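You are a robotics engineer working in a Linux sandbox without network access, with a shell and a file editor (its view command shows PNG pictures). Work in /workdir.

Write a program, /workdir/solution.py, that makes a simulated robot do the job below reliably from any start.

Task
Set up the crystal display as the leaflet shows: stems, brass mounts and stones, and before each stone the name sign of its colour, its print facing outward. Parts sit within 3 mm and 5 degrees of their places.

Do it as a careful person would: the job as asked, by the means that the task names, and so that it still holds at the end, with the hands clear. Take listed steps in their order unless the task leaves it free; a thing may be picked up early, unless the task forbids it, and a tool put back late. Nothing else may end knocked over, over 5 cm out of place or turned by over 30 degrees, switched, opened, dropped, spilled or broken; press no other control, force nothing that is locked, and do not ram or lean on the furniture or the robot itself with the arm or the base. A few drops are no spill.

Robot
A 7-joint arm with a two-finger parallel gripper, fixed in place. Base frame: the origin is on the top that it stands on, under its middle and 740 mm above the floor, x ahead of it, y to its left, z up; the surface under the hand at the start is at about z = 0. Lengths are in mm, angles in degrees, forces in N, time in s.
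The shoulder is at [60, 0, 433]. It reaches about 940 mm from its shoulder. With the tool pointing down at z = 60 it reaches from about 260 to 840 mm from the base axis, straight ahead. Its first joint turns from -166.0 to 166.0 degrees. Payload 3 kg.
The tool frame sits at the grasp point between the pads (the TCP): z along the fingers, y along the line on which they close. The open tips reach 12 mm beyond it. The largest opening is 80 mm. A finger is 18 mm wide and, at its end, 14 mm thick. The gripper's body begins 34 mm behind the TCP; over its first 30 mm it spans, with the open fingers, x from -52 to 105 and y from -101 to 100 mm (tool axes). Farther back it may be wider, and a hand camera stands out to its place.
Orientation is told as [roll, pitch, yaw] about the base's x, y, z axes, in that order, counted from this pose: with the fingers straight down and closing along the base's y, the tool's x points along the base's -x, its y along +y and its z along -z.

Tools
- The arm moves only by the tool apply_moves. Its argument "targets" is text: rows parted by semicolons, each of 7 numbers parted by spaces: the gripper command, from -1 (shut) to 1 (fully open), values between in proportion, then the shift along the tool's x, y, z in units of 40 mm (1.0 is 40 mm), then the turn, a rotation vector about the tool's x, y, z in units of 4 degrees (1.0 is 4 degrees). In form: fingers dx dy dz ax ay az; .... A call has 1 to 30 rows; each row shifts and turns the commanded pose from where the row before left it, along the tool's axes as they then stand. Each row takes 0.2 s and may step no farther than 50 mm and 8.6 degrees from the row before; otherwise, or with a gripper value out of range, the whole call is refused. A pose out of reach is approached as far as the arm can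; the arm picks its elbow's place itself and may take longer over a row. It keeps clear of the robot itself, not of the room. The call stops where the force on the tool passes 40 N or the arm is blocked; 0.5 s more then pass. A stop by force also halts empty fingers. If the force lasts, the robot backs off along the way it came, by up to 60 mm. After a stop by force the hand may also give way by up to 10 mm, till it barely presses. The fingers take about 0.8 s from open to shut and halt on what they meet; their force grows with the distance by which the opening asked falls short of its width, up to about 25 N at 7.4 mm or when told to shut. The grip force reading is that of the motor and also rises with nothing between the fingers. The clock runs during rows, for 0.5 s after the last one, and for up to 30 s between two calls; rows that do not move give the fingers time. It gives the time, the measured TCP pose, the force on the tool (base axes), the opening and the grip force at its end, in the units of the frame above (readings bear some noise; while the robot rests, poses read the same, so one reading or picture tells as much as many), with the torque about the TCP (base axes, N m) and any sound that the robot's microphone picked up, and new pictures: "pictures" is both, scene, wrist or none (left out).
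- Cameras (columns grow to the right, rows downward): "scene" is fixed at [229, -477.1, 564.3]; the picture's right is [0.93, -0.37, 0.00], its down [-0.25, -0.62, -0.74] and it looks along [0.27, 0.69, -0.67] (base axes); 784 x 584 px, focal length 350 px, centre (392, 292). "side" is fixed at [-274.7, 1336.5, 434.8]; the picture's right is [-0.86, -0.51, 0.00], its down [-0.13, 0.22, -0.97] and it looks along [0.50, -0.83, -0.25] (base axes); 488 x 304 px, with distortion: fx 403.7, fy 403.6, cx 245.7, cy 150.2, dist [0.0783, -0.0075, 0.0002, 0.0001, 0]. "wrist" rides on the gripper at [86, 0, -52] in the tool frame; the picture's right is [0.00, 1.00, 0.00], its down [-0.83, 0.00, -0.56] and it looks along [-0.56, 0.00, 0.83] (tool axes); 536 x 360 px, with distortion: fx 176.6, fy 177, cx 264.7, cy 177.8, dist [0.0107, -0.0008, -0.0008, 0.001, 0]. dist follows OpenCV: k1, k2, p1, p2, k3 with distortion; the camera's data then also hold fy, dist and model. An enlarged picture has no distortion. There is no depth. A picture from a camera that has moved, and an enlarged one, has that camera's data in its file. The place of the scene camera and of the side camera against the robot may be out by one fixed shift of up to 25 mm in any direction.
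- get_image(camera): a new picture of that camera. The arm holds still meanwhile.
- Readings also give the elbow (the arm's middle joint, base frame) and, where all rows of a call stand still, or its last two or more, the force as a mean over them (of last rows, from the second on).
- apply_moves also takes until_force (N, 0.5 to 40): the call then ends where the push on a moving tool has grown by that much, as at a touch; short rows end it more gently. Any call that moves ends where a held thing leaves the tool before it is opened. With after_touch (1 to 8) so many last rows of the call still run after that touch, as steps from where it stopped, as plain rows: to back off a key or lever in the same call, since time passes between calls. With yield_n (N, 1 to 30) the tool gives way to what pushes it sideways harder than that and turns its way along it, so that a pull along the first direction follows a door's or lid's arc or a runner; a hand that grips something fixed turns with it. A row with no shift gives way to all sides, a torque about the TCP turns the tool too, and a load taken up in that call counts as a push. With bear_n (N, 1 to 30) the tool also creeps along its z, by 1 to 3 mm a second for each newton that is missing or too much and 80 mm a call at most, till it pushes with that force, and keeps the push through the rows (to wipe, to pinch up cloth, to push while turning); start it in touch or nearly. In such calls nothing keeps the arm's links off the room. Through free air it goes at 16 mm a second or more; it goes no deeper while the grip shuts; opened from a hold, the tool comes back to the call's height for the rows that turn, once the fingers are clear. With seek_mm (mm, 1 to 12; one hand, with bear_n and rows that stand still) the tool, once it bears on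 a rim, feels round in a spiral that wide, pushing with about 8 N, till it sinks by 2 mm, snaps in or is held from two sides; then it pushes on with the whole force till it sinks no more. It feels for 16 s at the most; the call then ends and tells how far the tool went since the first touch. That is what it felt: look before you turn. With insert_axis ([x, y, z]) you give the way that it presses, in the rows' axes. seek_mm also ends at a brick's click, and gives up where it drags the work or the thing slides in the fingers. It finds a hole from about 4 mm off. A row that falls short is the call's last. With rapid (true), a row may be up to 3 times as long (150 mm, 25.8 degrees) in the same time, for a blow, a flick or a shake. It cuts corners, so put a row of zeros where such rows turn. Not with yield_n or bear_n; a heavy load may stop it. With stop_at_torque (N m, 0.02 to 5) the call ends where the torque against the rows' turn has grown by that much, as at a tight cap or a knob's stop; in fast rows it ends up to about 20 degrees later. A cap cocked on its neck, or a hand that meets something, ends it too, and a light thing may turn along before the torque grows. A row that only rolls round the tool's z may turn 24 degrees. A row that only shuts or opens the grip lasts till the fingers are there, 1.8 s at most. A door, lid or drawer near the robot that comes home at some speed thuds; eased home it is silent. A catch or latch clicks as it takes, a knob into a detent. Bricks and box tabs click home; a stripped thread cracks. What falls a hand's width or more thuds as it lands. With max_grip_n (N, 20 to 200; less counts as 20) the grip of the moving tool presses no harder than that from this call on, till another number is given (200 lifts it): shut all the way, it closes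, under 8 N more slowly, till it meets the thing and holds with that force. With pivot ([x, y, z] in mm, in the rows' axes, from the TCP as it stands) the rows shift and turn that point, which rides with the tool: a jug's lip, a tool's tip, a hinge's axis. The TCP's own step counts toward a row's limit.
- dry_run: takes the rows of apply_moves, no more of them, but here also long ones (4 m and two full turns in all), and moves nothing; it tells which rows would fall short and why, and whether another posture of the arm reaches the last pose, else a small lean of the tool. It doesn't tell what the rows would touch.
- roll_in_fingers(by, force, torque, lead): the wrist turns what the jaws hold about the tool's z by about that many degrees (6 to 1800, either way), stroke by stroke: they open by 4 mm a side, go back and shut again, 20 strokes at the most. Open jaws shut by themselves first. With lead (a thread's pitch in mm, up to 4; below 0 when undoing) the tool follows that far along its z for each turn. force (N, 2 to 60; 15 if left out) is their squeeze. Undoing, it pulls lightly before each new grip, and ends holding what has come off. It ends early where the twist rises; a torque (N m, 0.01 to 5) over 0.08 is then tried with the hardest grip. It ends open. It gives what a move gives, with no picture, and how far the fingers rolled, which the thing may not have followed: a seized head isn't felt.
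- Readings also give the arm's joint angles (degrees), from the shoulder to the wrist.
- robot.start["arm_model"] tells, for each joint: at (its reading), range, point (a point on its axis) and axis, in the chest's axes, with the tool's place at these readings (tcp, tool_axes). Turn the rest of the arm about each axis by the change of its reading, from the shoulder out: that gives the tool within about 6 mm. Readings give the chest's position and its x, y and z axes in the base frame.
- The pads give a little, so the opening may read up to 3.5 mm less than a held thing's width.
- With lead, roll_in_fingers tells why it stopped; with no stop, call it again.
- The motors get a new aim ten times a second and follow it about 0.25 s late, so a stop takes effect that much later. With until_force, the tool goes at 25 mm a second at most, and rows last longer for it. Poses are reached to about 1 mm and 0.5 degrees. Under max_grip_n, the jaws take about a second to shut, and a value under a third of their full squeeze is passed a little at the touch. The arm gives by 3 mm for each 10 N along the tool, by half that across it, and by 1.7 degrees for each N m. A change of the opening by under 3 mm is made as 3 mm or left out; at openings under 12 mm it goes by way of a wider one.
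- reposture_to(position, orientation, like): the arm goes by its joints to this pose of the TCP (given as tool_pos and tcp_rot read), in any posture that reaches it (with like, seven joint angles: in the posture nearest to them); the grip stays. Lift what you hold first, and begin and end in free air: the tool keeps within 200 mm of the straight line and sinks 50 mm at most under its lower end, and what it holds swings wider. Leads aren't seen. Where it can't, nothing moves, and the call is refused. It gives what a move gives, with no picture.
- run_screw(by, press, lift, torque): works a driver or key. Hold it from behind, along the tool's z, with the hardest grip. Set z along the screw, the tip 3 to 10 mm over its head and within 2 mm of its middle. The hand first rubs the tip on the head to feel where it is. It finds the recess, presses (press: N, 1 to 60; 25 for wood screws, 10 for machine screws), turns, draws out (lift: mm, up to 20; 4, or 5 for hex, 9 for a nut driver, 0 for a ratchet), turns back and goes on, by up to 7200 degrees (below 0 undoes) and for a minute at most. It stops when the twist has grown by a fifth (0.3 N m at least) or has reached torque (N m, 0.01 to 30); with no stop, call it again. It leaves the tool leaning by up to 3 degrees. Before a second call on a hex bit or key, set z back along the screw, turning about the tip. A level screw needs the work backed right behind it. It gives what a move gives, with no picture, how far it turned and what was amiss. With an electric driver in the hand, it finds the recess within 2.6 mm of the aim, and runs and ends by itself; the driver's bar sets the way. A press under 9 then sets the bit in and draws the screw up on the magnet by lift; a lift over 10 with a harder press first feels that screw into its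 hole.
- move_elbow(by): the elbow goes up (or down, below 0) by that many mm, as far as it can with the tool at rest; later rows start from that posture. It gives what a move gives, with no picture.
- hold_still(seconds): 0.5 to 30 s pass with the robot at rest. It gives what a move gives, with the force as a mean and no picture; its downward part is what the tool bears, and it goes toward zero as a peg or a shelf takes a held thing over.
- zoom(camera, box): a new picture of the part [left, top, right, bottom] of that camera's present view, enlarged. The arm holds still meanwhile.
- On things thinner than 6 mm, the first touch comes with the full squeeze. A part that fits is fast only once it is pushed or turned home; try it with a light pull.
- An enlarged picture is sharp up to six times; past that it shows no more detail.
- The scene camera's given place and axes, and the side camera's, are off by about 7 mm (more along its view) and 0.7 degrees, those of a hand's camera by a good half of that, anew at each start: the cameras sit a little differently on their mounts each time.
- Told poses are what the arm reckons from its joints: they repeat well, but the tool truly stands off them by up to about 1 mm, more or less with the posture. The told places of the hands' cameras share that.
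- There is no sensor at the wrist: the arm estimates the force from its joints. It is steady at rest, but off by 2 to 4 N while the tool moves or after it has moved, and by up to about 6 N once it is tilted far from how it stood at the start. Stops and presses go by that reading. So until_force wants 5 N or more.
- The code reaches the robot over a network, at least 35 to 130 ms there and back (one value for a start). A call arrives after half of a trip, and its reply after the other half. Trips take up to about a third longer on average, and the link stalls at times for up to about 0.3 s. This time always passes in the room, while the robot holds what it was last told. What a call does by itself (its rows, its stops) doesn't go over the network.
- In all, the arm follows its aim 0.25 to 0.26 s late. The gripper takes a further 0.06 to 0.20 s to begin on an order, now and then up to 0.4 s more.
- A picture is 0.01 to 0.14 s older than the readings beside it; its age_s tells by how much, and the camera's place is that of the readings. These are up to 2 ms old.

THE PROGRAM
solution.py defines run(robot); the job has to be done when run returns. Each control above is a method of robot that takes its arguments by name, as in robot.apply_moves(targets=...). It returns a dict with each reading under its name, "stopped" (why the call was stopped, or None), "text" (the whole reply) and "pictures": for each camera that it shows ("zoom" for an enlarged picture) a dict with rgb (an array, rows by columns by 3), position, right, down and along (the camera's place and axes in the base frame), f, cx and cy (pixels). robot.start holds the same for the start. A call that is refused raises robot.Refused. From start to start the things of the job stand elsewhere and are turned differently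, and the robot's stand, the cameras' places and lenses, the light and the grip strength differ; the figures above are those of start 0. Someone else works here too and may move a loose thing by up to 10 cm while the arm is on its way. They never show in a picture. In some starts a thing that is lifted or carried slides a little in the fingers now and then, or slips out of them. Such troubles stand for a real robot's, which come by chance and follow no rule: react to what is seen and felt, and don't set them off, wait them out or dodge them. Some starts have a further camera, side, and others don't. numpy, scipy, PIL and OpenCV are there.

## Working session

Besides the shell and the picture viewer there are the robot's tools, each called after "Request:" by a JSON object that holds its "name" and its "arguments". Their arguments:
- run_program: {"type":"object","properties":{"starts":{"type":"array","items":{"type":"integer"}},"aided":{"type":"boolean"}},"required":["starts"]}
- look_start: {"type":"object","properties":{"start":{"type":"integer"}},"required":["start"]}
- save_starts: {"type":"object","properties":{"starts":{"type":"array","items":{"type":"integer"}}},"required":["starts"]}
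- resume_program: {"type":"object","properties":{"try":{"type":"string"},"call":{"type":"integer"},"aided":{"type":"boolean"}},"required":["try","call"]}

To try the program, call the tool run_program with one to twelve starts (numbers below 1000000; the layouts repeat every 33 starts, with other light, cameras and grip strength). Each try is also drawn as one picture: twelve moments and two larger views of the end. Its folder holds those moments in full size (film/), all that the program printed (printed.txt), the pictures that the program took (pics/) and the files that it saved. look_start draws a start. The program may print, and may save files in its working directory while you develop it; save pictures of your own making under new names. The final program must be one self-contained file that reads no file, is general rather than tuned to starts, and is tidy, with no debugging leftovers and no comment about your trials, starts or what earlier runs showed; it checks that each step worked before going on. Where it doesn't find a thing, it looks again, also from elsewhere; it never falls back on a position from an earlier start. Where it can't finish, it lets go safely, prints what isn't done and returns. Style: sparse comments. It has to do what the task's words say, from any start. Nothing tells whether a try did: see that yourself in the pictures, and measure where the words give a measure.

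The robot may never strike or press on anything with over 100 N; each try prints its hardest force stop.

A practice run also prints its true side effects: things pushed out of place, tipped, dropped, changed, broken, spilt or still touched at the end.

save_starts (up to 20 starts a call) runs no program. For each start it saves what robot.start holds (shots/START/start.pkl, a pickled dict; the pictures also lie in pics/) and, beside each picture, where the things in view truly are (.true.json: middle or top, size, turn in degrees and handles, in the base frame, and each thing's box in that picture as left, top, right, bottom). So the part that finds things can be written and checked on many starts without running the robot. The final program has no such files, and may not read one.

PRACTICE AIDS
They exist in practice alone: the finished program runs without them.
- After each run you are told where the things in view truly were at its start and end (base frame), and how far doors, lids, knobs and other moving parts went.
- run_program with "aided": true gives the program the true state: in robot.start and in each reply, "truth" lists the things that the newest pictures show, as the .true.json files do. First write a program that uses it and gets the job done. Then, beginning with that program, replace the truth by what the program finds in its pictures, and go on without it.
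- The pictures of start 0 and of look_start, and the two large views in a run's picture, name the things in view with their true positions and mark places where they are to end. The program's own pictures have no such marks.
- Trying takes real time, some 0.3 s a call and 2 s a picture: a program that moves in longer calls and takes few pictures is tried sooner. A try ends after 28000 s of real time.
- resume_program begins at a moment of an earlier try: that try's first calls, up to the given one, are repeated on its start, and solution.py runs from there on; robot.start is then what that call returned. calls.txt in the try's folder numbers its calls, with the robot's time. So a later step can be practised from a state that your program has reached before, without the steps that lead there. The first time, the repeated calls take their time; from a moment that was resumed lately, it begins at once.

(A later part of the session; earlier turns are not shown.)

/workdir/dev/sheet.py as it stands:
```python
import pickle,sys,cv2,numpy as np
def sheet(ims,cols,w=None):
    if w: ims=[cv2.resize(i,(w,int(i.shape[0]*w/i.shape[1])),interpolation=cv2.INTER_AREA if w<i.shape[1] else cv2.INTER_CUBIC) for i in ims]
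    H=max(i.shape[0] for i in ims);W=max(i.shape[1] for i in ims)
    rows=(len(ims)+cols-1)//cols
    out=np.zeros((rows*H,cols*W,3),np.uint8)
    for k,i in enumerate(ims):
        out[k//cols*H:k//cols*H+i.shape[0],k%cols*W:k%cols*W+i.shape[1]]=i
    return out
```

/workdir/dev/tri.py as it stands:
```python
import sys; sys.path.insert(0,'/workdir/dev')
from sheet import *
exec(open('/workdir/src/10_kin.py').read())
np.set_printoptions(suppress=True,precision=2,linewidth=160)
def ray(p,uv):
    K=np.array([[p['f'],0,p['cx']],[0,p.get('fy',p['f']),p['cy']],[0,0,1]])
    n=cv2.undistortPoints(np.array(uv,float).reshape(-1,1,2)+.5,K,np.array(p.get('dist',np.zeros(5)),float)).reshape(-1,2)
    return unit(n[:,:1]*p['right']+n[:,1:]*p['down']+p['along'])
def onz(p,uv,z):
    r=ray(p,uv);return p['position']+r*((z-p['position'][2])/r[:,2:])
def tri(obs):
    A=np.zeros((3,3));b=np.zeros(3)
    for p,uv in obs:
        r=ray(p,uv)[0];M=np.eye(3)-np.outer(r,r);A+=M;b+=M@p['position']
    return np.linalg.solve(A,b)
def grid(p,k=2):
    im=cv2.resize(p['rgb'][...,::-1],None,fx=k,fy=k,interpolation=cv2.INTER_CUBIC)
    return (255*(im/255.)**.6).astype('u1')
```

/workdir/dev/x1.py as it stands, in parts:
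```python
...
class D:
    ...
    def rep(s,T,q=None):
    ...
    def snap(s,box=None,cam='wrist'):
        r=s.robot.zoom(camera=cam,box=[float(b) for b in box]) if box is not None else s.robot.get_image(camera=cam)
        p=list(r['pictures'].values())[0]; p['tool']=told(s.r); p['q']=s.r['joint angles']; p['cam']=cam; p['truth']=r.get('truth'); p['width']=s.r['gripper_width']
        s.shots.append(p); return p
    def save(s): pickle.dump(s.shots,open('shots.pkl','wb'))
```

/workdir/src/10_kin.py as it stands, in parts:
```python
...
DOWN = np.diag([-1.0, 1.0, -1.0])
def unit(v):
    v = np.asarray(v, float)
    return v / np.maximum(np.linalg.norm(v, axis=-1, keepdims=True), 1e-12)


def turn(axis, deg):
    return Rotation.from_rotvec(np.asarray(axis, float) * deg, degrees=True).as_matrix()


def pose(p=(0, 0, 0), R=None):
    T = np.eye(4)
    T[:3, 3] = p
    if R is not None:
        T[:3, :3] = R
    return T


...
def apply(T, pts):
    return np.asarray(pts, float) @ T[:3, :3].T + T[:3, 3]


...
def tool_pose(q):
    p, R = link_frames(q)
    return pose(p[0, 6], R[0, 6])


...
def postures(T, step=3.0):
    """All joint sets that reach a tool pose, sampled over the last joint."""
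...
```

Request:
{"name": "run_program", "arguments": {"starts": [18]}}

```text
start 18: the program ran to its end; ended at 33 s after 30 calls; force stops 0; side effects: none; picture: runs/005_start18/film.png
truly, at the start (base frame, mm): short brass stem middle [310.0, 35.0, 42.0], turned -90.0 degrees; brass mount middle [24.0, -214.0, 13.0], turned -2.0 degrees; purple amethyst stone middle [241.0, -572.0, 33.0], turned -87.0 degrees; purple name sign middle [207.0, -460.0, 28.0], turned -93.0 degrees; medium brass stem middle [310.0, 135.0, 57.0], turned -90.0 degrees; brass mount middle [323.0, -98.0, 13.0], turned -114.0 degrees; pink rose quartz stone middle [240.0, -758.0, 22.0], turned -26.0 degrees; pink name sign middle [287.0, -465.0, 28.0], turned -93.0 degrees; long brass stem middle [310.0, 185.0, 72.0], turned -90.0 degrees; brass mount middle [235.0, 235.0, 13.0], turned 88.0 degrees; green malachite stone middle [364.0, -582.0, 29.0], turned -170.0 degrees; green name sign middle [127.0, -456.0, 28.0], turned -93.0 degrees; medium brass stem middle [310.0, -15.0, 57.0], turned -90.0 degrees; brass mount middle [411.0, 205.0, 13.0], turned 113.0 degrees; blue lapis stone middle [220.0, -639.0, 35.0], turned -106.0 degrees; blue name sign middle [247.0, -463.0, 28.0], turned -93.0 degrees
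truly, at the end (base frame, mm): short brass stem middle [310.0, 35.0, 42.0], turned -90.0 degrees; brass mount middle [24.0, -214.0, 13.0], turned -2.0 degrees; purple amethyst stone middle [241.0, -572.0, 33.0], turned -87.0 degrees; purple name sign middle [206.0, -449.0, 28.0], turned -89.0 degrees; medium brass stem middle [310.0, 135.0, 57.0], turned -90.0 degrees; brass mount middle [323.0, -98.0, 13.0], turned -114.0 degrees; pink rose quartz stone middle [240.0, -758.0, 22.0], turned -26.0 degrees; pink name sign middle [286.0, -449.0, 28.0], turned -90.0 degrees; long brass stem middle [310.0, 185.0, 72.0], turned -90.0 degrees; brass mount middle [235.0, 235.0, 13.0], turned 88.0 degrees; green malachite stone middle [364.0, -582.0, 29.0], turned -170.0 degrees; green name sign middle [126.0, -451.0, 28.0], turned -89.0 degrees; medium brass stem middle [310.0, -15.0, 57.0], turned -90.0 degrees; brass mount middle [411.0, 205.0, 13.0], turned 113.0 degrees; blue lapis stone middle [220.0, -639.0, 35.0], turned -106.0 degrees; blue name sign middle [246.0, -449.0, 28.0], turned -90.0 degrees
```

```bash
cd /workdir; head -30 runs/005_start18/printed.txt | cut -c1-330|grep .; python3 - <<'E'
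exec(open('/workdir/dev/tri.py').read())
S=pickle.load(open('runs/005_start18/shots.pkl','rb'))
cv2.imwrite('dev/a.png',sheet([grid(S[i],1) for i in (1,2,4,5,6,7,8,9,11)],3,536))
E
```

```text
rep dt 2.0 dq 42 [ 40. -42.  -0. 161.  -0.  61.  10.] [-0.8 -0.2  0.8  0.2  0.5 -0.3 -0.4] [ 0.3 -0.2  0. ] None []
rep dt 2.5 dq 47 [ 61.   5.   8. 165.  -0.  46.   1.] [-4.1  0.1  3.9  0.1 -0.4 -0.1  0.3] [-0.4 -0.7 -0.2] None []
go dt 2.0 [135.0, 200.0, 159.6] [ 0.4  0.7 -0.2] [0.1, 35.1, 68.0] [-0.3, -1.3, 0.5] 0.0 16.4 [ 57.   5.  12. 165.  -0.  46.   1.] None ['mean force: [-0.41, -1.44, 0.48]']
would fall short: row 2, 3 (row 2: the arm would meet the robot's body; short by 31.0 mm and 0.0 degrees; no clear posture reaches the last pose from here)
go dt 2.5 [134.9, 199.7, 120.6] [-0.1 -0.3 35.6] [0.1, 35.1, 68.0] [0.2, -0.6, 2.8] 0.0 16.5 [ 57.  14.  10. 163.  -4.  38.   4.] None ["out of reach, approached as far as the arm can: row 5 (row 5: the arm would meet the robot's body; short by 7.0 mm and 0.0 degrees)"]
go dt 1.2 [134.6, 200.2, 200.5] [-0.4  0.2  0.5] [-0.1, 34.6, 68.0] [-1.0, -2.0, 1.4] 0.0 16.7 [ 56.  -5.  13. 166.   2.  54.  -1.] None []
rep dt 2.5 dq 62 [ 63. -67. -37. 166. -35.  79.  34.] [-3.4  1.9  2.5  0.4  2.7 -2.  -3. ] [ 0.2 -0.5  0.2] None []
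rep dt 2.3 dq 46 [ 13. -66. -59. 150. -52.  83.  37.] [-0.5  0.9  0.1 -0.1  0.9 -0.6 -0.5] [-0.2 -0.2  0. ] None []
rep dt 2.1 dq 46 [  26.  -82. -103.  149.  -98.   77.   -5.] [ 1.2  4.3 -0.6 -0.2  1.9 -3.9  0.3] [-0.2  0.1 -0.5] None []
go dt 2.2 [260.7, -329.5, 25.1] [0.7 0.5 0.1] [0.1, 0.0, 0.0] [0.7, 0.1, 2.7] 0.0 16.4 [  37.  -82. -123.  140. -111.   63.   -1.] None []
go dt 2.1 [239.3, -330.5, 26.2] [14.3 -0.5  1.2] [0.0, -0.4, -0.1] [0.8, -2.5, 0.5] 0.0 16.1 [  34.  -80. -124.  141. -111.   61.   -3.] stopped in row 8: the force on the tool changed by as much as was asked; the commanded pose now lies on the row's line, as far along as the tool got ["stopped in row 8: the force on the tool ch
go dt 1.0 [260.4, -329.9, 24.2] [ 0.4  0.1 -0.8] [0.1, 0.1, -0.1] [0.8, 0.2, 0.2] 0.0 16.9 [  37.  -81. -123.  140. -111.   62.   -1.] None []
go dt 1.6 [260.2, -329.1, 150.1] [0.2 0.9 0.1] [0.1, 0.1, -0.1] [-0.3, 1.2, 0.5] 0.0 16.4 [  28.  -73. -105.  149.  -94.   68.   -4.] None []
go dt 3.2 [207.8, -530.5, 150.2] [ 0.8 -0.5  0.2] [-0.3, -0.2, -90.0] [-0.7, 0.5, 2.7] 0.0 16.3 [  35.  -77. -106.  119.  -86.   71.   62.] None []
go dt 2.0 [207.3, -520.6, 16.4] [ 0.3 -0.6  0.4] [0.1, -0.2, -89.8] [0.3, 0.2, 1.9] 0.0 16.7 [  42.  -84. -121.  112.  -96.   59.   64.] None []
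go dt 1.8 [207.1, -494.9, 15.8] [ 0.1  0.1 -0.2] [0.2, 0.0, -89.9] [0.7, -3.6, 2.1] 0.0 16.8 [  40.  -82. -121.  117.  -98.   58.   67.] None []
go dt 1.0 [207.1, -519.6, 16.1] [0.1 0.4 0.1] [-0.3, 0.2, -89.9] [1.9, 0.2, 2.6] 0.0 16.5 [  42.  -83. -121.  112.  -96.   59.   64.] None []
go dt 1.4 [206.6, -519.0, 150.1] [-0.4  1.   0.1] [0.2, -0.2, -89.9] [-1.3, 1.0, 3.3] 0.0 16.7 [  35.  -73. -108.  122.  -84.   66.   62.] None []
```

View /workdir/dev/a.png

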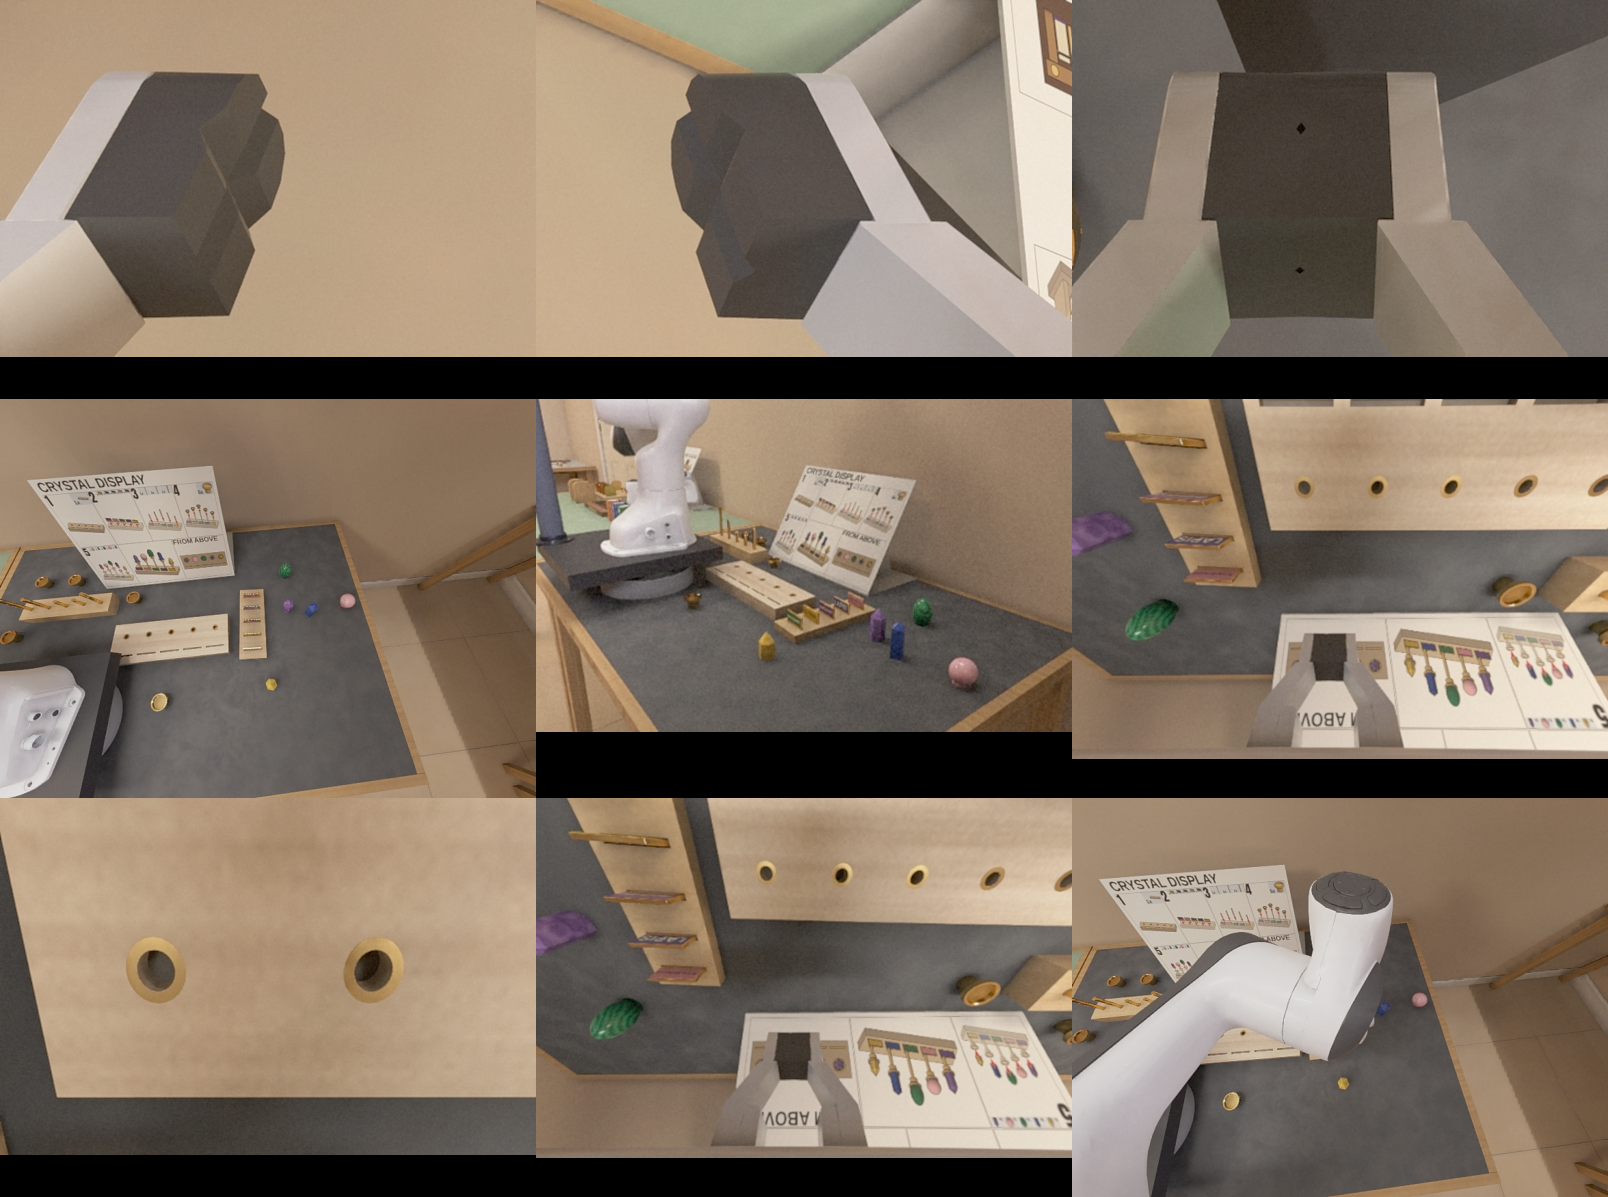

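```bash
cd /workdir
cat > dev/e4.py <<'E'
def lean(p,az,t,yaw=0):
    a=turn(Z,az)
    return pose(p,a@turn(Y,t)@turn(Z,yaw)@DOWN)
def survey(d):
    T=lean([60+335,0,480],0,10)
    Q=postures(T,1.0); Q=Q[Q[:,1]<0]; q=Q[np.argmin(abs(Q[:,0])+abs(Q[:,2])+abs(Q[:,4]))].copy(); q[[0,2,4,6]]=0
    hs=[-90,-45,0,45,90]
    p=d.r['tool_pos']; h0=np.degrees(np.arctan2(p[1],p[0]-60))
    for h in [h0]+(hs if h0<0 else hs[::-1]):
        q[0]=h; d.rep(tool_pose(q),q.copy())
        if h!=h0: d.snap()
def run(robot):
    d=D(robot)
    survey(d)
    c=robot.start['pictures']['scene']
    if abs(c['position'][0]-223)<3:
        for yaw in (0,90,180,45):
            p=np.array([330,100,260.]); v=unit(p+[0,0,100]-c['position'])
            z=unit(-Z-v*(v@-Z)); R=np.stack([np.cross(v,z),v,z],1)@turn(Z,yaw)
            if d.rep(pose(p,R)):
                m=p-z*90-c['position']; u=np.array([m@c['right'],m@c['down']])/(m@c['along'])*c['f']+[c['cx'],c['cy']]
                u[1]=max(u[1],106)
                d.snap([u[0]-140,u[1]-105,u[0]+140,u[1]+105],'scene')
    d.save()
    print('\n'*3000)
E
cat src/10_kin.py dev/x1.py dev/e4.py > solution.py; python3 - <<'E'
import pickle
for s in range(20):
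    c=pickle.load(open(f'/workdir/shots/{s}/start.pkl','rb'))['pictures']['scene']
    if abs(c['position'][0]-223)<3: print(s,c['position'],c['along'])
E
```

```text
17 [223.2 480.2 560.1] [ 0.0989 -0.5977 -0.7956]
```

Request:
{"name": "run_program", "arguments": {"starts": [17,12,14,8,9,7]}}

```text
start 17: the program ran to its end; ended at 20 s after 17 calls; force stops 0; side effects: none; picture: runs/006_start17/film.png
truly, at the start (base frame, mm): short brass stem middle [265.0, 244.0, 42.0], turned -45.0 degrees; brass mount middle [179.0, 139.0, 13.0], turned -124.0 degrees; purple amethyst stone middle [496.0, -474.0, 33.0], turned 19.0 degrees; purple name sign middle [559.0, -155.0, 28.0], turned -44.0 degrees; medium brass stem middle [194.0, 315.0, 57.0], turned -45.0 degrees; brass mount middle [442.0, 37.0, 13.0], turned -148.0 degrees; pink rose quartz stone middle [807.0, -234.0, 22.0], turned -117.0 degrees; pink name sign middle [614.0, -97.0, 28.0], turned -44.0 degrees; long brass stem middle [159.0, 350.0, 72.0], turned -45.0 degrees; brass mount middle [399.0, 103.0, 13.0], turned 58.0 degrees; green malachite stone middle [610.0, -268.0, 29.0], turned -10.0 degrees; green name sign middle [503.0, -213.0, 28.0], turned -44.0 degrees; medium brass stem middle [301.0, 209.0, 57.0], turned -45.0 degrees; brass mount middle [351.0, 344.0, 13.0], turned -116.0 degrees; blue lapis stone middle [346.0, -330.0, 35.0], turned -36.0 degrees; blue name sign middle [586.0, -126.0, 28.0], turned -44.0 degrees
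truly, at the end (base frame, mm): short brass stem middle [265.0, 244.0, 42.0], turned -45.0 degrees; brass mount middle [179.0, 139.0, 13.0], turned -124.0 degrees; purple amethyst stone middle [496.0, -474.0, 33.0], turned 19.0 degrees; purple name sign middle [559.0, -155.0, 28.0], turned -44.0 degrees; medium brass stem middle [194.0, 315.0, 57.0], turned -45.0 degrees; brass mount middle [442.0, 37.0, 13.0], turned -148.0 degrees; pink rose quartz stone middle [807.0, -234.0, 22.0], turned -117.0 degrees; pink name sign middle [614.0, -97.0, 28.0], turned -44.0 degrees; long brass stem middle [159.0, 350.0, 72.0], turned -45.0 degrees; brass mount middle [399.0, 103.0, 13.0], turned 58.0 degrees; green malachite stone middle [610.0, -268.0, 29.0], turned -10.0 degrees; green name sign middle [503.0, -213.0, 28.0], turned -44.0 degrees; medium brass stem middle [301.0, 209.0, 57.0], turned -45.0 degrees; brass mount middle [351.0, 344.0, 13.0], turned -116.0 degrees; blue lapis stone middle [346.0, -330.0, 35.0], turned -36.0 degrees; blue name sign middle [586.0, -126.0, 28.0], turned -44.0 degrees

start 12: the program ran to its end; ended at 12 s after 11 calls; force stops 0; side effects: none; picture: runs/006_start12/film.png
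truly, at the start (base frame, mm): short brass stem middle [297.0, 239.0, 42.0], turned -49.0 degrees; brass mount middle [255.0, -15.0, 13.0], turned 87.0 degrees; purple amethyst stone middle [823.0, -120.0, 33.0], turned 11.0 degrees; purple name sign middle [641.0, -192.0, 28.0], turned -47.0 degrees; medium brass stem middle [232.0, 315.0, 57.0], turned -49.0 degrees; brass mount middle [280.0, 394.0, 13.0], turned 79.0 degrees; pink rose quartz stone middle [886.0, -182.0, 22.0], turned 101.0 degrees; pink name sign middle [699.0, -138.0, 28.0], turned -47.0 degrees; long brass stem middle [199.0, 353.0, 72.0], turned -49.0 degrees; brass mount middle [173.0, 217.0, 13.0], turned 50.0 degrees; green malachite stone middle [680.0, -304.0, 29.0], turned -87.0 degrees; green name sign middle [582.0, -247.0, 28.0], turned -47.0 degrees; medium brass stem middle [329.0, 201.0, 57.0], turned -49.0 degrees; brass mount middle [439.0, 109.0, 13.0], turned -173.0 degrees; blue lapis stone middle [409.0, -235.0, 35.0], turned 158.0 degrees; blue name sign middle [670.0, -165.0, 28.0], turned -47.0 degrees
truly, at the end (base frame, mm): short brass stem middle [297.0, 239.0, 42.0], turned -49.0 degrees; brass mount middle [255.0, -15.0, 13.0], turned 87.0 degrees; purple amethyst stone middle [823.0, -120.0, 33.0], turned 11.0 degrees; purple name sign middle [641.0, -192.0, 28.0], turned -47.0 degrees; medium brass stem middle [232.0, 315.0, 57.0], turned -49.0 degrees; brass mount middle [280.0, 394.0, 13.0], turned 79.0 degrees; pink rose quartz stone middle [886.0, -182.0, 22.0], turned 101.0 degrees; pink name sign middle [699.0, -138.0, 28.0], turned -47.0 degrees; long brass stem middle [199.0, 353.0, 72.0], turned -49.0 degrees; brass mount middle [173.0, 217.0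, 13.0], turned 50.0 degrees; green malachite stone middle [680.0, -304.0, 29.0], turned -87.0 degrees; green name sign middle [582.0, -247.0, 28.0], turned -47.0 degrees; medium brass stem middle [329.0, 201.0, 57.0], turned -49.0 degrees; brass mount middle [439.0, 109.0, 13.0], turned -173.0 degrees; blue lapis stone middle [409.0, -235.0, 35.0], turned 158.0 degrees; blue name sign middle [670.0, -165.0, 28.0], turned -47.0 degrees

start 14: the program ran to its end; ended at 14 s after 11 calls; force stops 0; side effects: none; picture: runs/006_start14/film.png
truly, at the start (base frame, mm): short brass stem middle [695.0, 106.0, 42.0], turned -139.0 degrees; brass mount middle [558.0, 5.0, 13.0], turned -1.0 degrees; purple amethyst stone middle [114.0, -460.0, 33.0], turned 118.0 degrees; purple name sign middle [186.0, -182.0, 28.0], turned -163.0 degrees; medium brass stem middle [770.0, 172.0, 57.0], turned -139.0 degrees; brass mount middle [423.0, 284.0, 13.0], turned -127.0 degrees; pink rose quartz stone middle [344.0, -373.0, 22.0], turned 20.0 degrees; pink name sign middle [209.0, -258.0, 28.0], turned -163.0 degrees; long brass stem middle [807.0, 205.0, 72.0], turned -139.0 degrees; brass mount middle [617.0, 167.0, 13.0], turned -62.0 degrees; green malachite stone middle [309.0, -297.0, 29.0], turned 14.0 degrees; green name sign middle [163.0, -105.0, 28.0], turned -163.0 degrees; medium brass stem middle [657.0, 72.0, 57.0], turned -139.0 degrees; brass mount middle [463.0, -110.0, 13.0], turned 113.0 degrees; blue lapis stone middle [383.0, -490.0, 35.0], turned 87.0 degrees; blue name sign middle [198.0, -220.0, 28.0], turned -163.0 degrees
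truly, at the end (base frame, mm): short brass stem middle [695.0, 106.0, 42.0], turned -139.0 degrees; brass mount middle [558.0, 5.0, 13.0], turned -1.0 degrees; purple amethyst stone middle [114.0, -460.0, 33.0], turned 118.0 degrees; purple name sign middle [186.0, -182.0, 28.0], turned -163.0 degrees; medium brass stem middle [770.0, 172.0, 57.0], turned -139.0 degrees; brass mount middle [423.0, 284.0, 13.0], turned -127.0 degrees; pink rose quartz stone middle [344.0, -373.0, 22.0], turned 20.0 degrees; pink name sign middle [209.0, -258.0, 28.0], turned -163.0 degrees; long brass stem middle [807.0, 205.0, 72.0], turned -139.0 degrees; brass mount middle [617.0, 167.0, 13.0], turned -62.0 degrees; green malachite stone middle [309.0, -297.0, 29.0], turned 14.0 degrees; green name sign middle [163.0, -105.0, 28.0], turned -163.0 degrees; medium brass stem middle [657.0, 72.0, 57.0], turned -139.0 degrees; brass mount middle [463.0, -110.0, 13.0], turned 113.0 degrees; blue lapis stone middle [383.0, -490.0, 35.0], turned 87.0 degrees; blue name sign middle [198.0, -220.0, 28.0], turned -163.0 degrees

start 8: the program ran to its end; ended at 12 s after 11 calls; force stops 0; side effects: none; picture: runs/006_start8/film.png
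truly, at the start (base frame, mm): short brass stem middle [430.0, 270.0, 42.0], turned -93.0 degrees; brass mount middle [242.0, 280.0, 13.0], turned -140.0 degrees; purple amethyst stone middle [308.0, -315.0, 33.0], turned 78.0 degrees; purple name sign middle [245.0, -216.0, 28.0], turned -89.0 degrees; medium brass stem middle [436.0, 370.0, 57.0], turned -93.0 degrees; brass mount middle [399.0, 531.0, 13.0], turned -99.0 degrees; pink rose quartz stone middle [135.0, -396.0, 22.0], turned 139.0 degrees; pink name sign middle [325.0, -215.0, 28.0], turned -89.0 degrees; long brass stem middle [439.0, 420.0, 72.0], turned -93.0 degrees; brass mount middle [160.0, 475.0, 13.0], turned -127.0 degrees; green malachite stone middle [441.0, 31.0, 29.0], turned -67.0 degrees; green name sign middle [165.0, -217.0, 28.0], turned -89.0 degrees; medium brass stem middle [427.0, 220.0, 57.0], turned -93.0 degrees; brass mount middle [402.0, 110.0, 13.0], turned -15.0 degrees; blue lapis stone middle [80.0, -292.0, 35.0], turned 160.0 degrees; blue name sign middle [285.0, -216.0, 28.0], turned -89.0 degrees
truly, at the end (base frame, mm): short brass stem middle [430.0, 270.0, 42.0], turned -93.0 degrees; brass mount middle [242.0, 280.0, 13.0], turned -140.0 degrees; purple amethyst stone middle [308.0, -315.0, 33.0], turned 78.0 degrees; purple name sign middle [245.0, -216.0, 28.0], turned -89.0 degrees; medium brass stem middle [436.0, 370.0, 57.0], turned -93.0 degrees; brass mount middle [399.0, 531.0, 13.0], turned -99.0 degrees; pink rose quartz stone middle [135.0, -396.0, 22.0], turned 139.0 degrees; pink name sign middle [325.0, -215.0, 28.0], turned -89.0 degrees; long brass stem middle [439.0, 420.0, 72.0], turned -93.0 degrees; brass mount middle [160.0,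 475.0, 13.0], turned -127.0 degrees; green malachite stone middle [441.0, 31.0, 29.0], turned -67.0 degrees; green name sign middle [165.0, -217.0, 28.0], turned -89.0 degrees; medium brass stem middle [427.0, 220.0, 57.0], turned -93.0 degrees; brass mount middle [402.0, 110.0, 13.0], turned -15.0 degrees; blue lapis stone middle [80.0, -292.0, 35.0], turned 160.0 degrees; blue name sign middle [285.0, -216.0, 28.0], turned -89.0 degrees

start 9: the program ran to its end; ended at 14 s after 11 calls; force stops 0; side effects: none; picture: runs/006_start9/film.png
truly, at the start (base frame, mm): short brass stem middle [348.0, 81.0, 42.0], turned -85.0 degrees; brass mount middle [206.0, 49.0, 13.0], turned 158.0 degrees; purple amethyst stone middle [129.0, -535.0, 33.0], turned 153.0 degrees; purple name sign middle [264.0, -406.0, 28.0], turned -94.0 degrees; medium brass stem middle [340.0, 180.0, 57.0], turned -85.0 degrees; brass mount middle [373.0, 299.0, 13.0], turned -160.0 degrees; pink rose quartz stone middle [276.0, -597.0, 22.0], turned -168.0 degrees; pink name sign middle [344.0, -411.0, 28.0], turned -94.0 degrees; long brass stem middle [336.0, 230.0, 72.0], turned -85.0 degrees; brass mount middle [177.0, 167.0, 13.0], turned -100.0 degrees; green malachite stone middle [179.0, -622.0, 29.0], turned -141.0 degrees; green name sign middle [184.0, -401.0, 28.0], turned -94.0 degrees; medium brass stem middle [352.0, 31.0, 57.0], turned -85.0 degrees; brass mount middle [556.0, 221.0, 13.0], turned 157.0 degrees; blue lapis stone middle [70.0, -324.0, 35.0], turned 14.0 degrees; blue name sign middle [304.0, -409.0, 28.0], turned -94.0 degrees
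truly, at the end (base frame, mm): short brass stem middle [348.0, 81.0, 42.0], turned -85.0 degrees; brass mount middle [206.0, 49.0, 13.0], turned 158.0 degrees; purple amethyst stone middle [129.0, -535.0, 33.0], turned 153.0 degrees; purple name sign middle [264.0, -406.0, 28.0], turned -94.0 degrees; medium brass stem middle [340.0, 180.0, 57.0], turned -85.0 degrees; brass mount middle [373.0, 299.0, 13.0], turned -160.0 degrees; pink rose quartz stone middle [276.0, -597.0, 22.0], turned -168.0 degrees; pink name sign middle [344.0, -411.0, 28.0], turned -94.0 degrees; long brass stem middle [336.0, 230.0, 72.0], turned -85.0 degrees; brass mount middle [177.0, 167.0, 13.0], turned -100.0 degrees; green malachite stone middle [179.0, -622.0, 29.0], turned -141.0 degrees; green name sign middle [184.0, -401.0, 28.0], turned -94.0 degrees; medium brass stem middle [352.0, 31.0, 57.0], turned -85.0 degrees; brass mount middle [556.0, 221.0, 13.0], turned 157.0 degrees; blue lapis stone middle [70.0, -324.0, 35.0], turned 14.0 degrees; blue name sign middle [304.0, -409.0, 28.0], turned -94.0 degrees

start 7: the program ran to its end; ended at 13 s after 11 calls; force stops 0; side effects: none; picture: runs/006_start7/film.png
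truly, at the start (base frame, mm): short brass stem middle [752.0, 176.0, 42.0], turned -136.0 degrees; brass mount middle [457.0, 280.0, 13.0], turned -157.0 degrees; purple amethyst stone middle [175.0, -283.0, 33.0], turned 51.0 degrees; purple name sign middle [331.0, -119.0, 28.0], turned -136.0 degrees; medium brass stem middle [824.0, 245.0, 57.0], turned -136.0 degrees; brass mount middle [437.0, 207.0, 13.0], turned -120.0 degrees; pink rose quartz stone middle [285.0, 77.0, 22.0], turned 99.0 degrees; pink name sign middle [387.0, -177.0, 28.0], turned -136.0 degrees; long brass stem middle [859.0, 280.0, 72.0], turned -136.0 degrees; brass mount middle [635.0, 371.0, 13.0], turned 95.0 degrees; green malachite stone middle [530.0, -36.0, 29.0], turned -6.0 degrees; green name sign middle [276.0, -61.0, 28.0], turned -136.0 degrees; medium brass stem middle [716.0, 141.0, 57.0], turned -136.0 degrees; brass mount middle [813.0, -1.0, 13.0], turned -72.0 degrees; blue lapis stone middle [210.0, -176.0, 35.0], turned -59.0 degrees; blue name sign middle [359.0, -148.0, 28.0], turned -136.0 degrees
truly, at the end (base frame, mm): short brass stem middle [752.0, 176.0, 42.0], turned -136.0 degrees; brass mount middle [457.0, 280.0, 13.0], turned -157.0 degrees; purple amethyst stone middle [175.0, -283.0, 33.0], turned 51.0 degrees; purple name sign middle [331.0, -119.0, 28.0], turned -136.0 degrees; medium brass stem middle [824.0, 245.0, 57.0], turned -136.0 degrees; brass mount middle [437.0, 207.0, 13.0], turned -120.0 degrees; pink rose quartz stone middle [285.0, 77.0, 22.0], turned 99.0 degrees; pink name sign middle [387.0, -177.0, 28.0], turned -136.0 degrees; long brass stem middle [859.0, 280.0, 72.0], turned -136.0 degrees; brass mount middle [635.0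, 371.0, 13.0], turned 95.0 degrees; green malachite stone middle [530.0, -36.0, 29.0], turned -6.0 degrees; green name sign middle [276.0, -61.0, 28.0], turned -136.0 degrees; medium brass stem middle [716.0, 141.0, 57.0], turned -136.0 degrees; brass mount middle [813.0, -1.0, 13.0], turned -72.0 degrees; blue lapis stone middle [210.0, -176.0, 35.0], turned -59.0 degrees; blue name sign middle [359.0, -148.0, 28.0], turned -136.0 degrees
```

```bash
cd /workdir
grep . runs/006_start17/printed.txt | cut -c1-200; python3 - <<'E'
exec(open('/workdir/dev/tri.py').read())
S=pickle.load(open('runs/006_start17/shots.pkl','rb'))
def pr(p,P):
    m=P-p['position'];return np.stack([m@p['right'],m@p['down']],-1)/(m@p['along'])[...,None]*p['f']+[p['cx']-.5,p['cy']-.5]
ims=[]
for k,p in enumerate(S[5:]):
    im=grid(p,1);T=p['tool']
    v=T[:3,:3].T@(T[:3,3]-p['position']); ax=X if abs(v[1])>abs(v[0]) else Y
    for a in range(-120,121,20):
        for z in range(-260,21,20):
            u=pr(p,apply(T,ax*a+Z*z));cv2.circle(im,tuple(np.round(u).astype(int)),2 if a%100==0 or z%100==0 else 1,(0,0,255) if a>0 else (255,0,0) if a<0 else (0,255,0),-1)
    ims.append(im)
cv2.imwrite('dev/a.png',sheet(ims,2))
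E
```

```text
rep dt 1.6 dq 36 [  3. -34.   0. 142.   0.  82.   0.] [-0.9 -0.1  0.6  0.1  0.4 -0.1 -0.6] [ 0.  -0.4 -0.4] None []
rep dt 3.2 dq 88 [ 90. -34.   0. 142.   0.  82.   0.] [-2.6 -0.   2.3  0.   1.  -0.  -1.2] [-0.5  0.  -0.4] None []
rep dt 2.1 dq 42 [ 45. -34.   0. 142.   0.  82.   0.] [-1.4 -0.1  1.1  0.1  0.6 -0.1 -0.7] [ 0.3 -0.4 -0.2] None []
rep dt 2.1 dq 44 [  0. -34.   0. 142.   0.  82.   0.] [ 0.1  0.1  0.  -0.1 -0.1  0.2  0.3] [-0.3 -0.2  0. ] None []
rep dt 2.2 dq 45 [-45. -34.   0. 142.   0.  82.   0.] [ 0.9 -0.  -1.   0.  -0.1  0.1  0.3] [-0.4 -0.3 -0.1] None []
rep dt 2.1 dq 46 [-90. -34.   0. 142.   0.  82.   0.] [ 2.7 -0.  -2.4  0.  -1.  -0.   0.9] [-0.6 -0.5 -0.6] None []
refused it found no way there; nothing moved [-113.   82.   89.  169.  -67.   66. -146.]
refused it found no way there; nothing moved [-113.   82.   89.  169.  -67.   66.  -56.]
rep dt 3.0 dq 79 [-56. -57.  70. 167.  78.  85. -62.] [ 0.7  2.3 -1.  -0.  -1.  -1.9  0.4] [-0.1  0.1  0.2] None []
rep dt 4.1 dq 135 [ -56.  -57.   70.  167.   78.   85. -197.] [ 2.5  5.6 -2.6  0.1 -2.7 -5.4  1.3] [0.1 0.2 0. ] None []
```

View /workdir/dev/a.png

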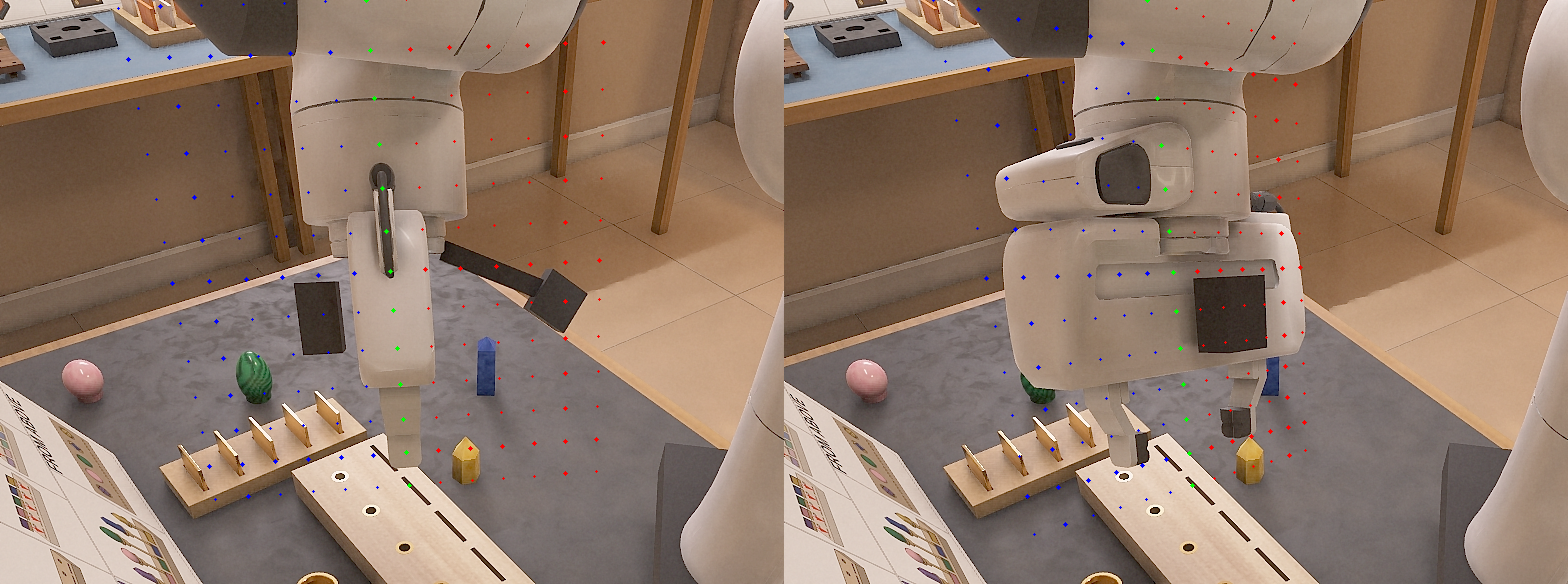

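```bash
cd /workdir
cat > src/20_view.py <<'E'


# ---------------------------------------------------------------- pictures

CAMERA = pose((86, 0, -52), np.stack([Y, unit([-0.8262, 0, -0.5634]), unit([-0.5634, 0, 0.8262])], 1))


def box_hit(origin, pts, T, half):
    """Which of the sight lines from origin to pts pass through a box."""
    o = (origin - T[:3, 3]) @ T[:3, :3]
    d = (pts - origin) @ T[:3, :3]
    d = np.where(abs(d) < 1e-9, 1e-9, d)
    a, b = (-half - o) / d, (half - o) / d
    near, far = np.minimum(a, b).max(-1), np.maximum(a, b).min(-1)
    return (near < far) & (near < 1) & (far > 0)


def hand_boxes(opening):
    boxes = [(pose((0, 0, -67)), np.array([22.0, 104, 34]))]
    for s in (-1, 1):
        boxes.append((pose((0, s * (opening / 2 + 7), 2.5)), np.array([10.0, 8, 10])))
        boxes.append((pose((0, s * (opening / 2 + 15), -21)), np.array([11.5, 13, 14])))
    return boxes


class View:
    """A picture of the wrist camera, with the pose it was taken from."""

    def __init__(self, picture, tool, opening):
        self.rgb = np.ascontiguousarray(picture['rgb'])
        axes = np.stack([picture['right'], picture['down'], picture['along']], 1)
        self.told = pose(picture['position'], Rotation.from_matrix(axes).as_matrix())
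        self.focal = np.array([picture['f'], picture.get('fy', picture['f'])], float)
        self.centre = np.array([picture['cx'], picture['cy']], float) - 0.5
        self.dist = np.array(picture.get('dist', np.zeros(5)), float)
        self.size = np.array(self.rgb.shape[1::-1])
        self.tool, self.opening = tool, opening
        self.tone = cv2.GaussianBlur(np.log(self.rgb.astype(np.float32) + 12), (0, 0), 0.8)
        self.mount(np.eye(4))

    def mount(self, error):
        self.T = self.told @ error
        self.eye = self.T[:3, 3]
        return self

    def project(self, pts):
        c = (pts - self.eye) @ self.T[:3, :3]
        n = c[..., :2] / np.maximum(c[..., 2:], 1e-3)
        if self.dist.any():
            k1, k2, p1, p2, _ = self.dist
            x, y = np.clip(n[..., 0], -3, 3), np.clip(n[..., 1], -3, 3)
            r2 = x * x + y * y
            k = 1 + k1 * r2 + k2 * r2 * r2
            n = np.stack([x * k + 2 * p1 * x * y + p2 * (r2 + 2 * x * x),
                          y * k + p1 * (r2 + 2 * y * y) + 2 * p2 * x * y], -1)
        return np.clip(n * self.focal + self.centre, -2e4, 2e4)

    def rays(self, uv):
        K = np.array([[self.focal[0], 0, self.centre[0]], [0, self.focal[1], self.centre[1]], [0, 0, 1]])
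        n = cv2.undistortPoints(np.asarray(uv, float).reshape(-1, 1, 2), K, self.dist).reshape(-1, 2)
        return unit(np.c_[n, np.ones(len(n))]) @ self.T[:3, :3].T

    def on_level(self, uv, z):
        d = self.rays(uv)
        return self.eye + d * (z - self.eye[2]) / np.minimum(d[:, 2:], -1e-3)

    def inside(self, uv, border=1):
        return ((uv >= border) & (uv <= self.size - 1 - border)).all(-1)

    def unhidden(self, pts, boxes=()):
        hidden = np.zeros(pts.shape[:-1], bool)
        for T, half in [(self.tool @ T, half) for T, half in hand_boxes(self.opening)] + list(boxes):
            hidden |= box_hit(self.eye, pts, T, half)
        return ~hidden

    def sees(self, pts, boxes=()):
        return self.inside(self.project(pts)) & self.unhidden(pts, boxes)

    def sample(self, uv, image=None):
        image = self.tone if image is None else image
        flat = uv.reshape(-1, uv.shape[-2], 2).astype(np.float32)
        out = cv2.remap(image, flat, None, cv2.INTER_LINEAR, borderMode=cv2.BORDER_REPLICATE)
        return out.reshape(uv.shape[:-1] + image.shape[2:])

    def colours(self, pts):
        return self.sample(self.project(pts), self.rgb).astype(float)
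E
cat > dev/lib.py <<'E'
import sys,glob,time,json; sys.path.insert(0,'/workdir/dev')
from sheet import *
for _f in sorted(glob.glob('/workdir/src/*.py')): exec(compile(open(_f).read(),_f,'exec'))
np.set_printoptions(suppress=True,precision=2,linewidth=160)
def load(run):
    return [View(p,p['tool'],p['width']) for p in pickle.load(open(f'/workdir/runs/{run}/shots.pkl','rb'))]
def bright(v,k=1):
    im=cv2.resize(v.rgb[...,::-1],None,fx=k,fy=k,interpolation=cv2.INTER_CUBIC)
    return (255*(im/255.)**.6).astype('u1')
E
python3 - <<'E'
exec(open('/workdir/dev/lib.py').read())
ims=[]
for s in (12,14,8,9,7,17):
    V=load(f'006_start{s}')[:5]
    g=np.stack(np.meshgrid(np.arange(1000,-200,-3.),np.arange(900,-900,-3.),[20.],indexing='ij'),-1)[:,:,0]
    acc=0;W=0
    for v in V:
        uv=v.project(g);w=v.sees(g)/np.linalg.norm(g-v.eye,axis=-1)**12*1e33
        acc=acc+v.sample(uv,v.rgb)*w[...,None];W=W+w[...,None]
    ims.append((acc/(W+1e-12)).astype('u1')[...,::-1])
cv2.imwrite('dev/a.png',sheet(ims+[v.rgb[...,::-1] for v in load('006_start12')[:3]],3))
E
```

```text
(no output)
```

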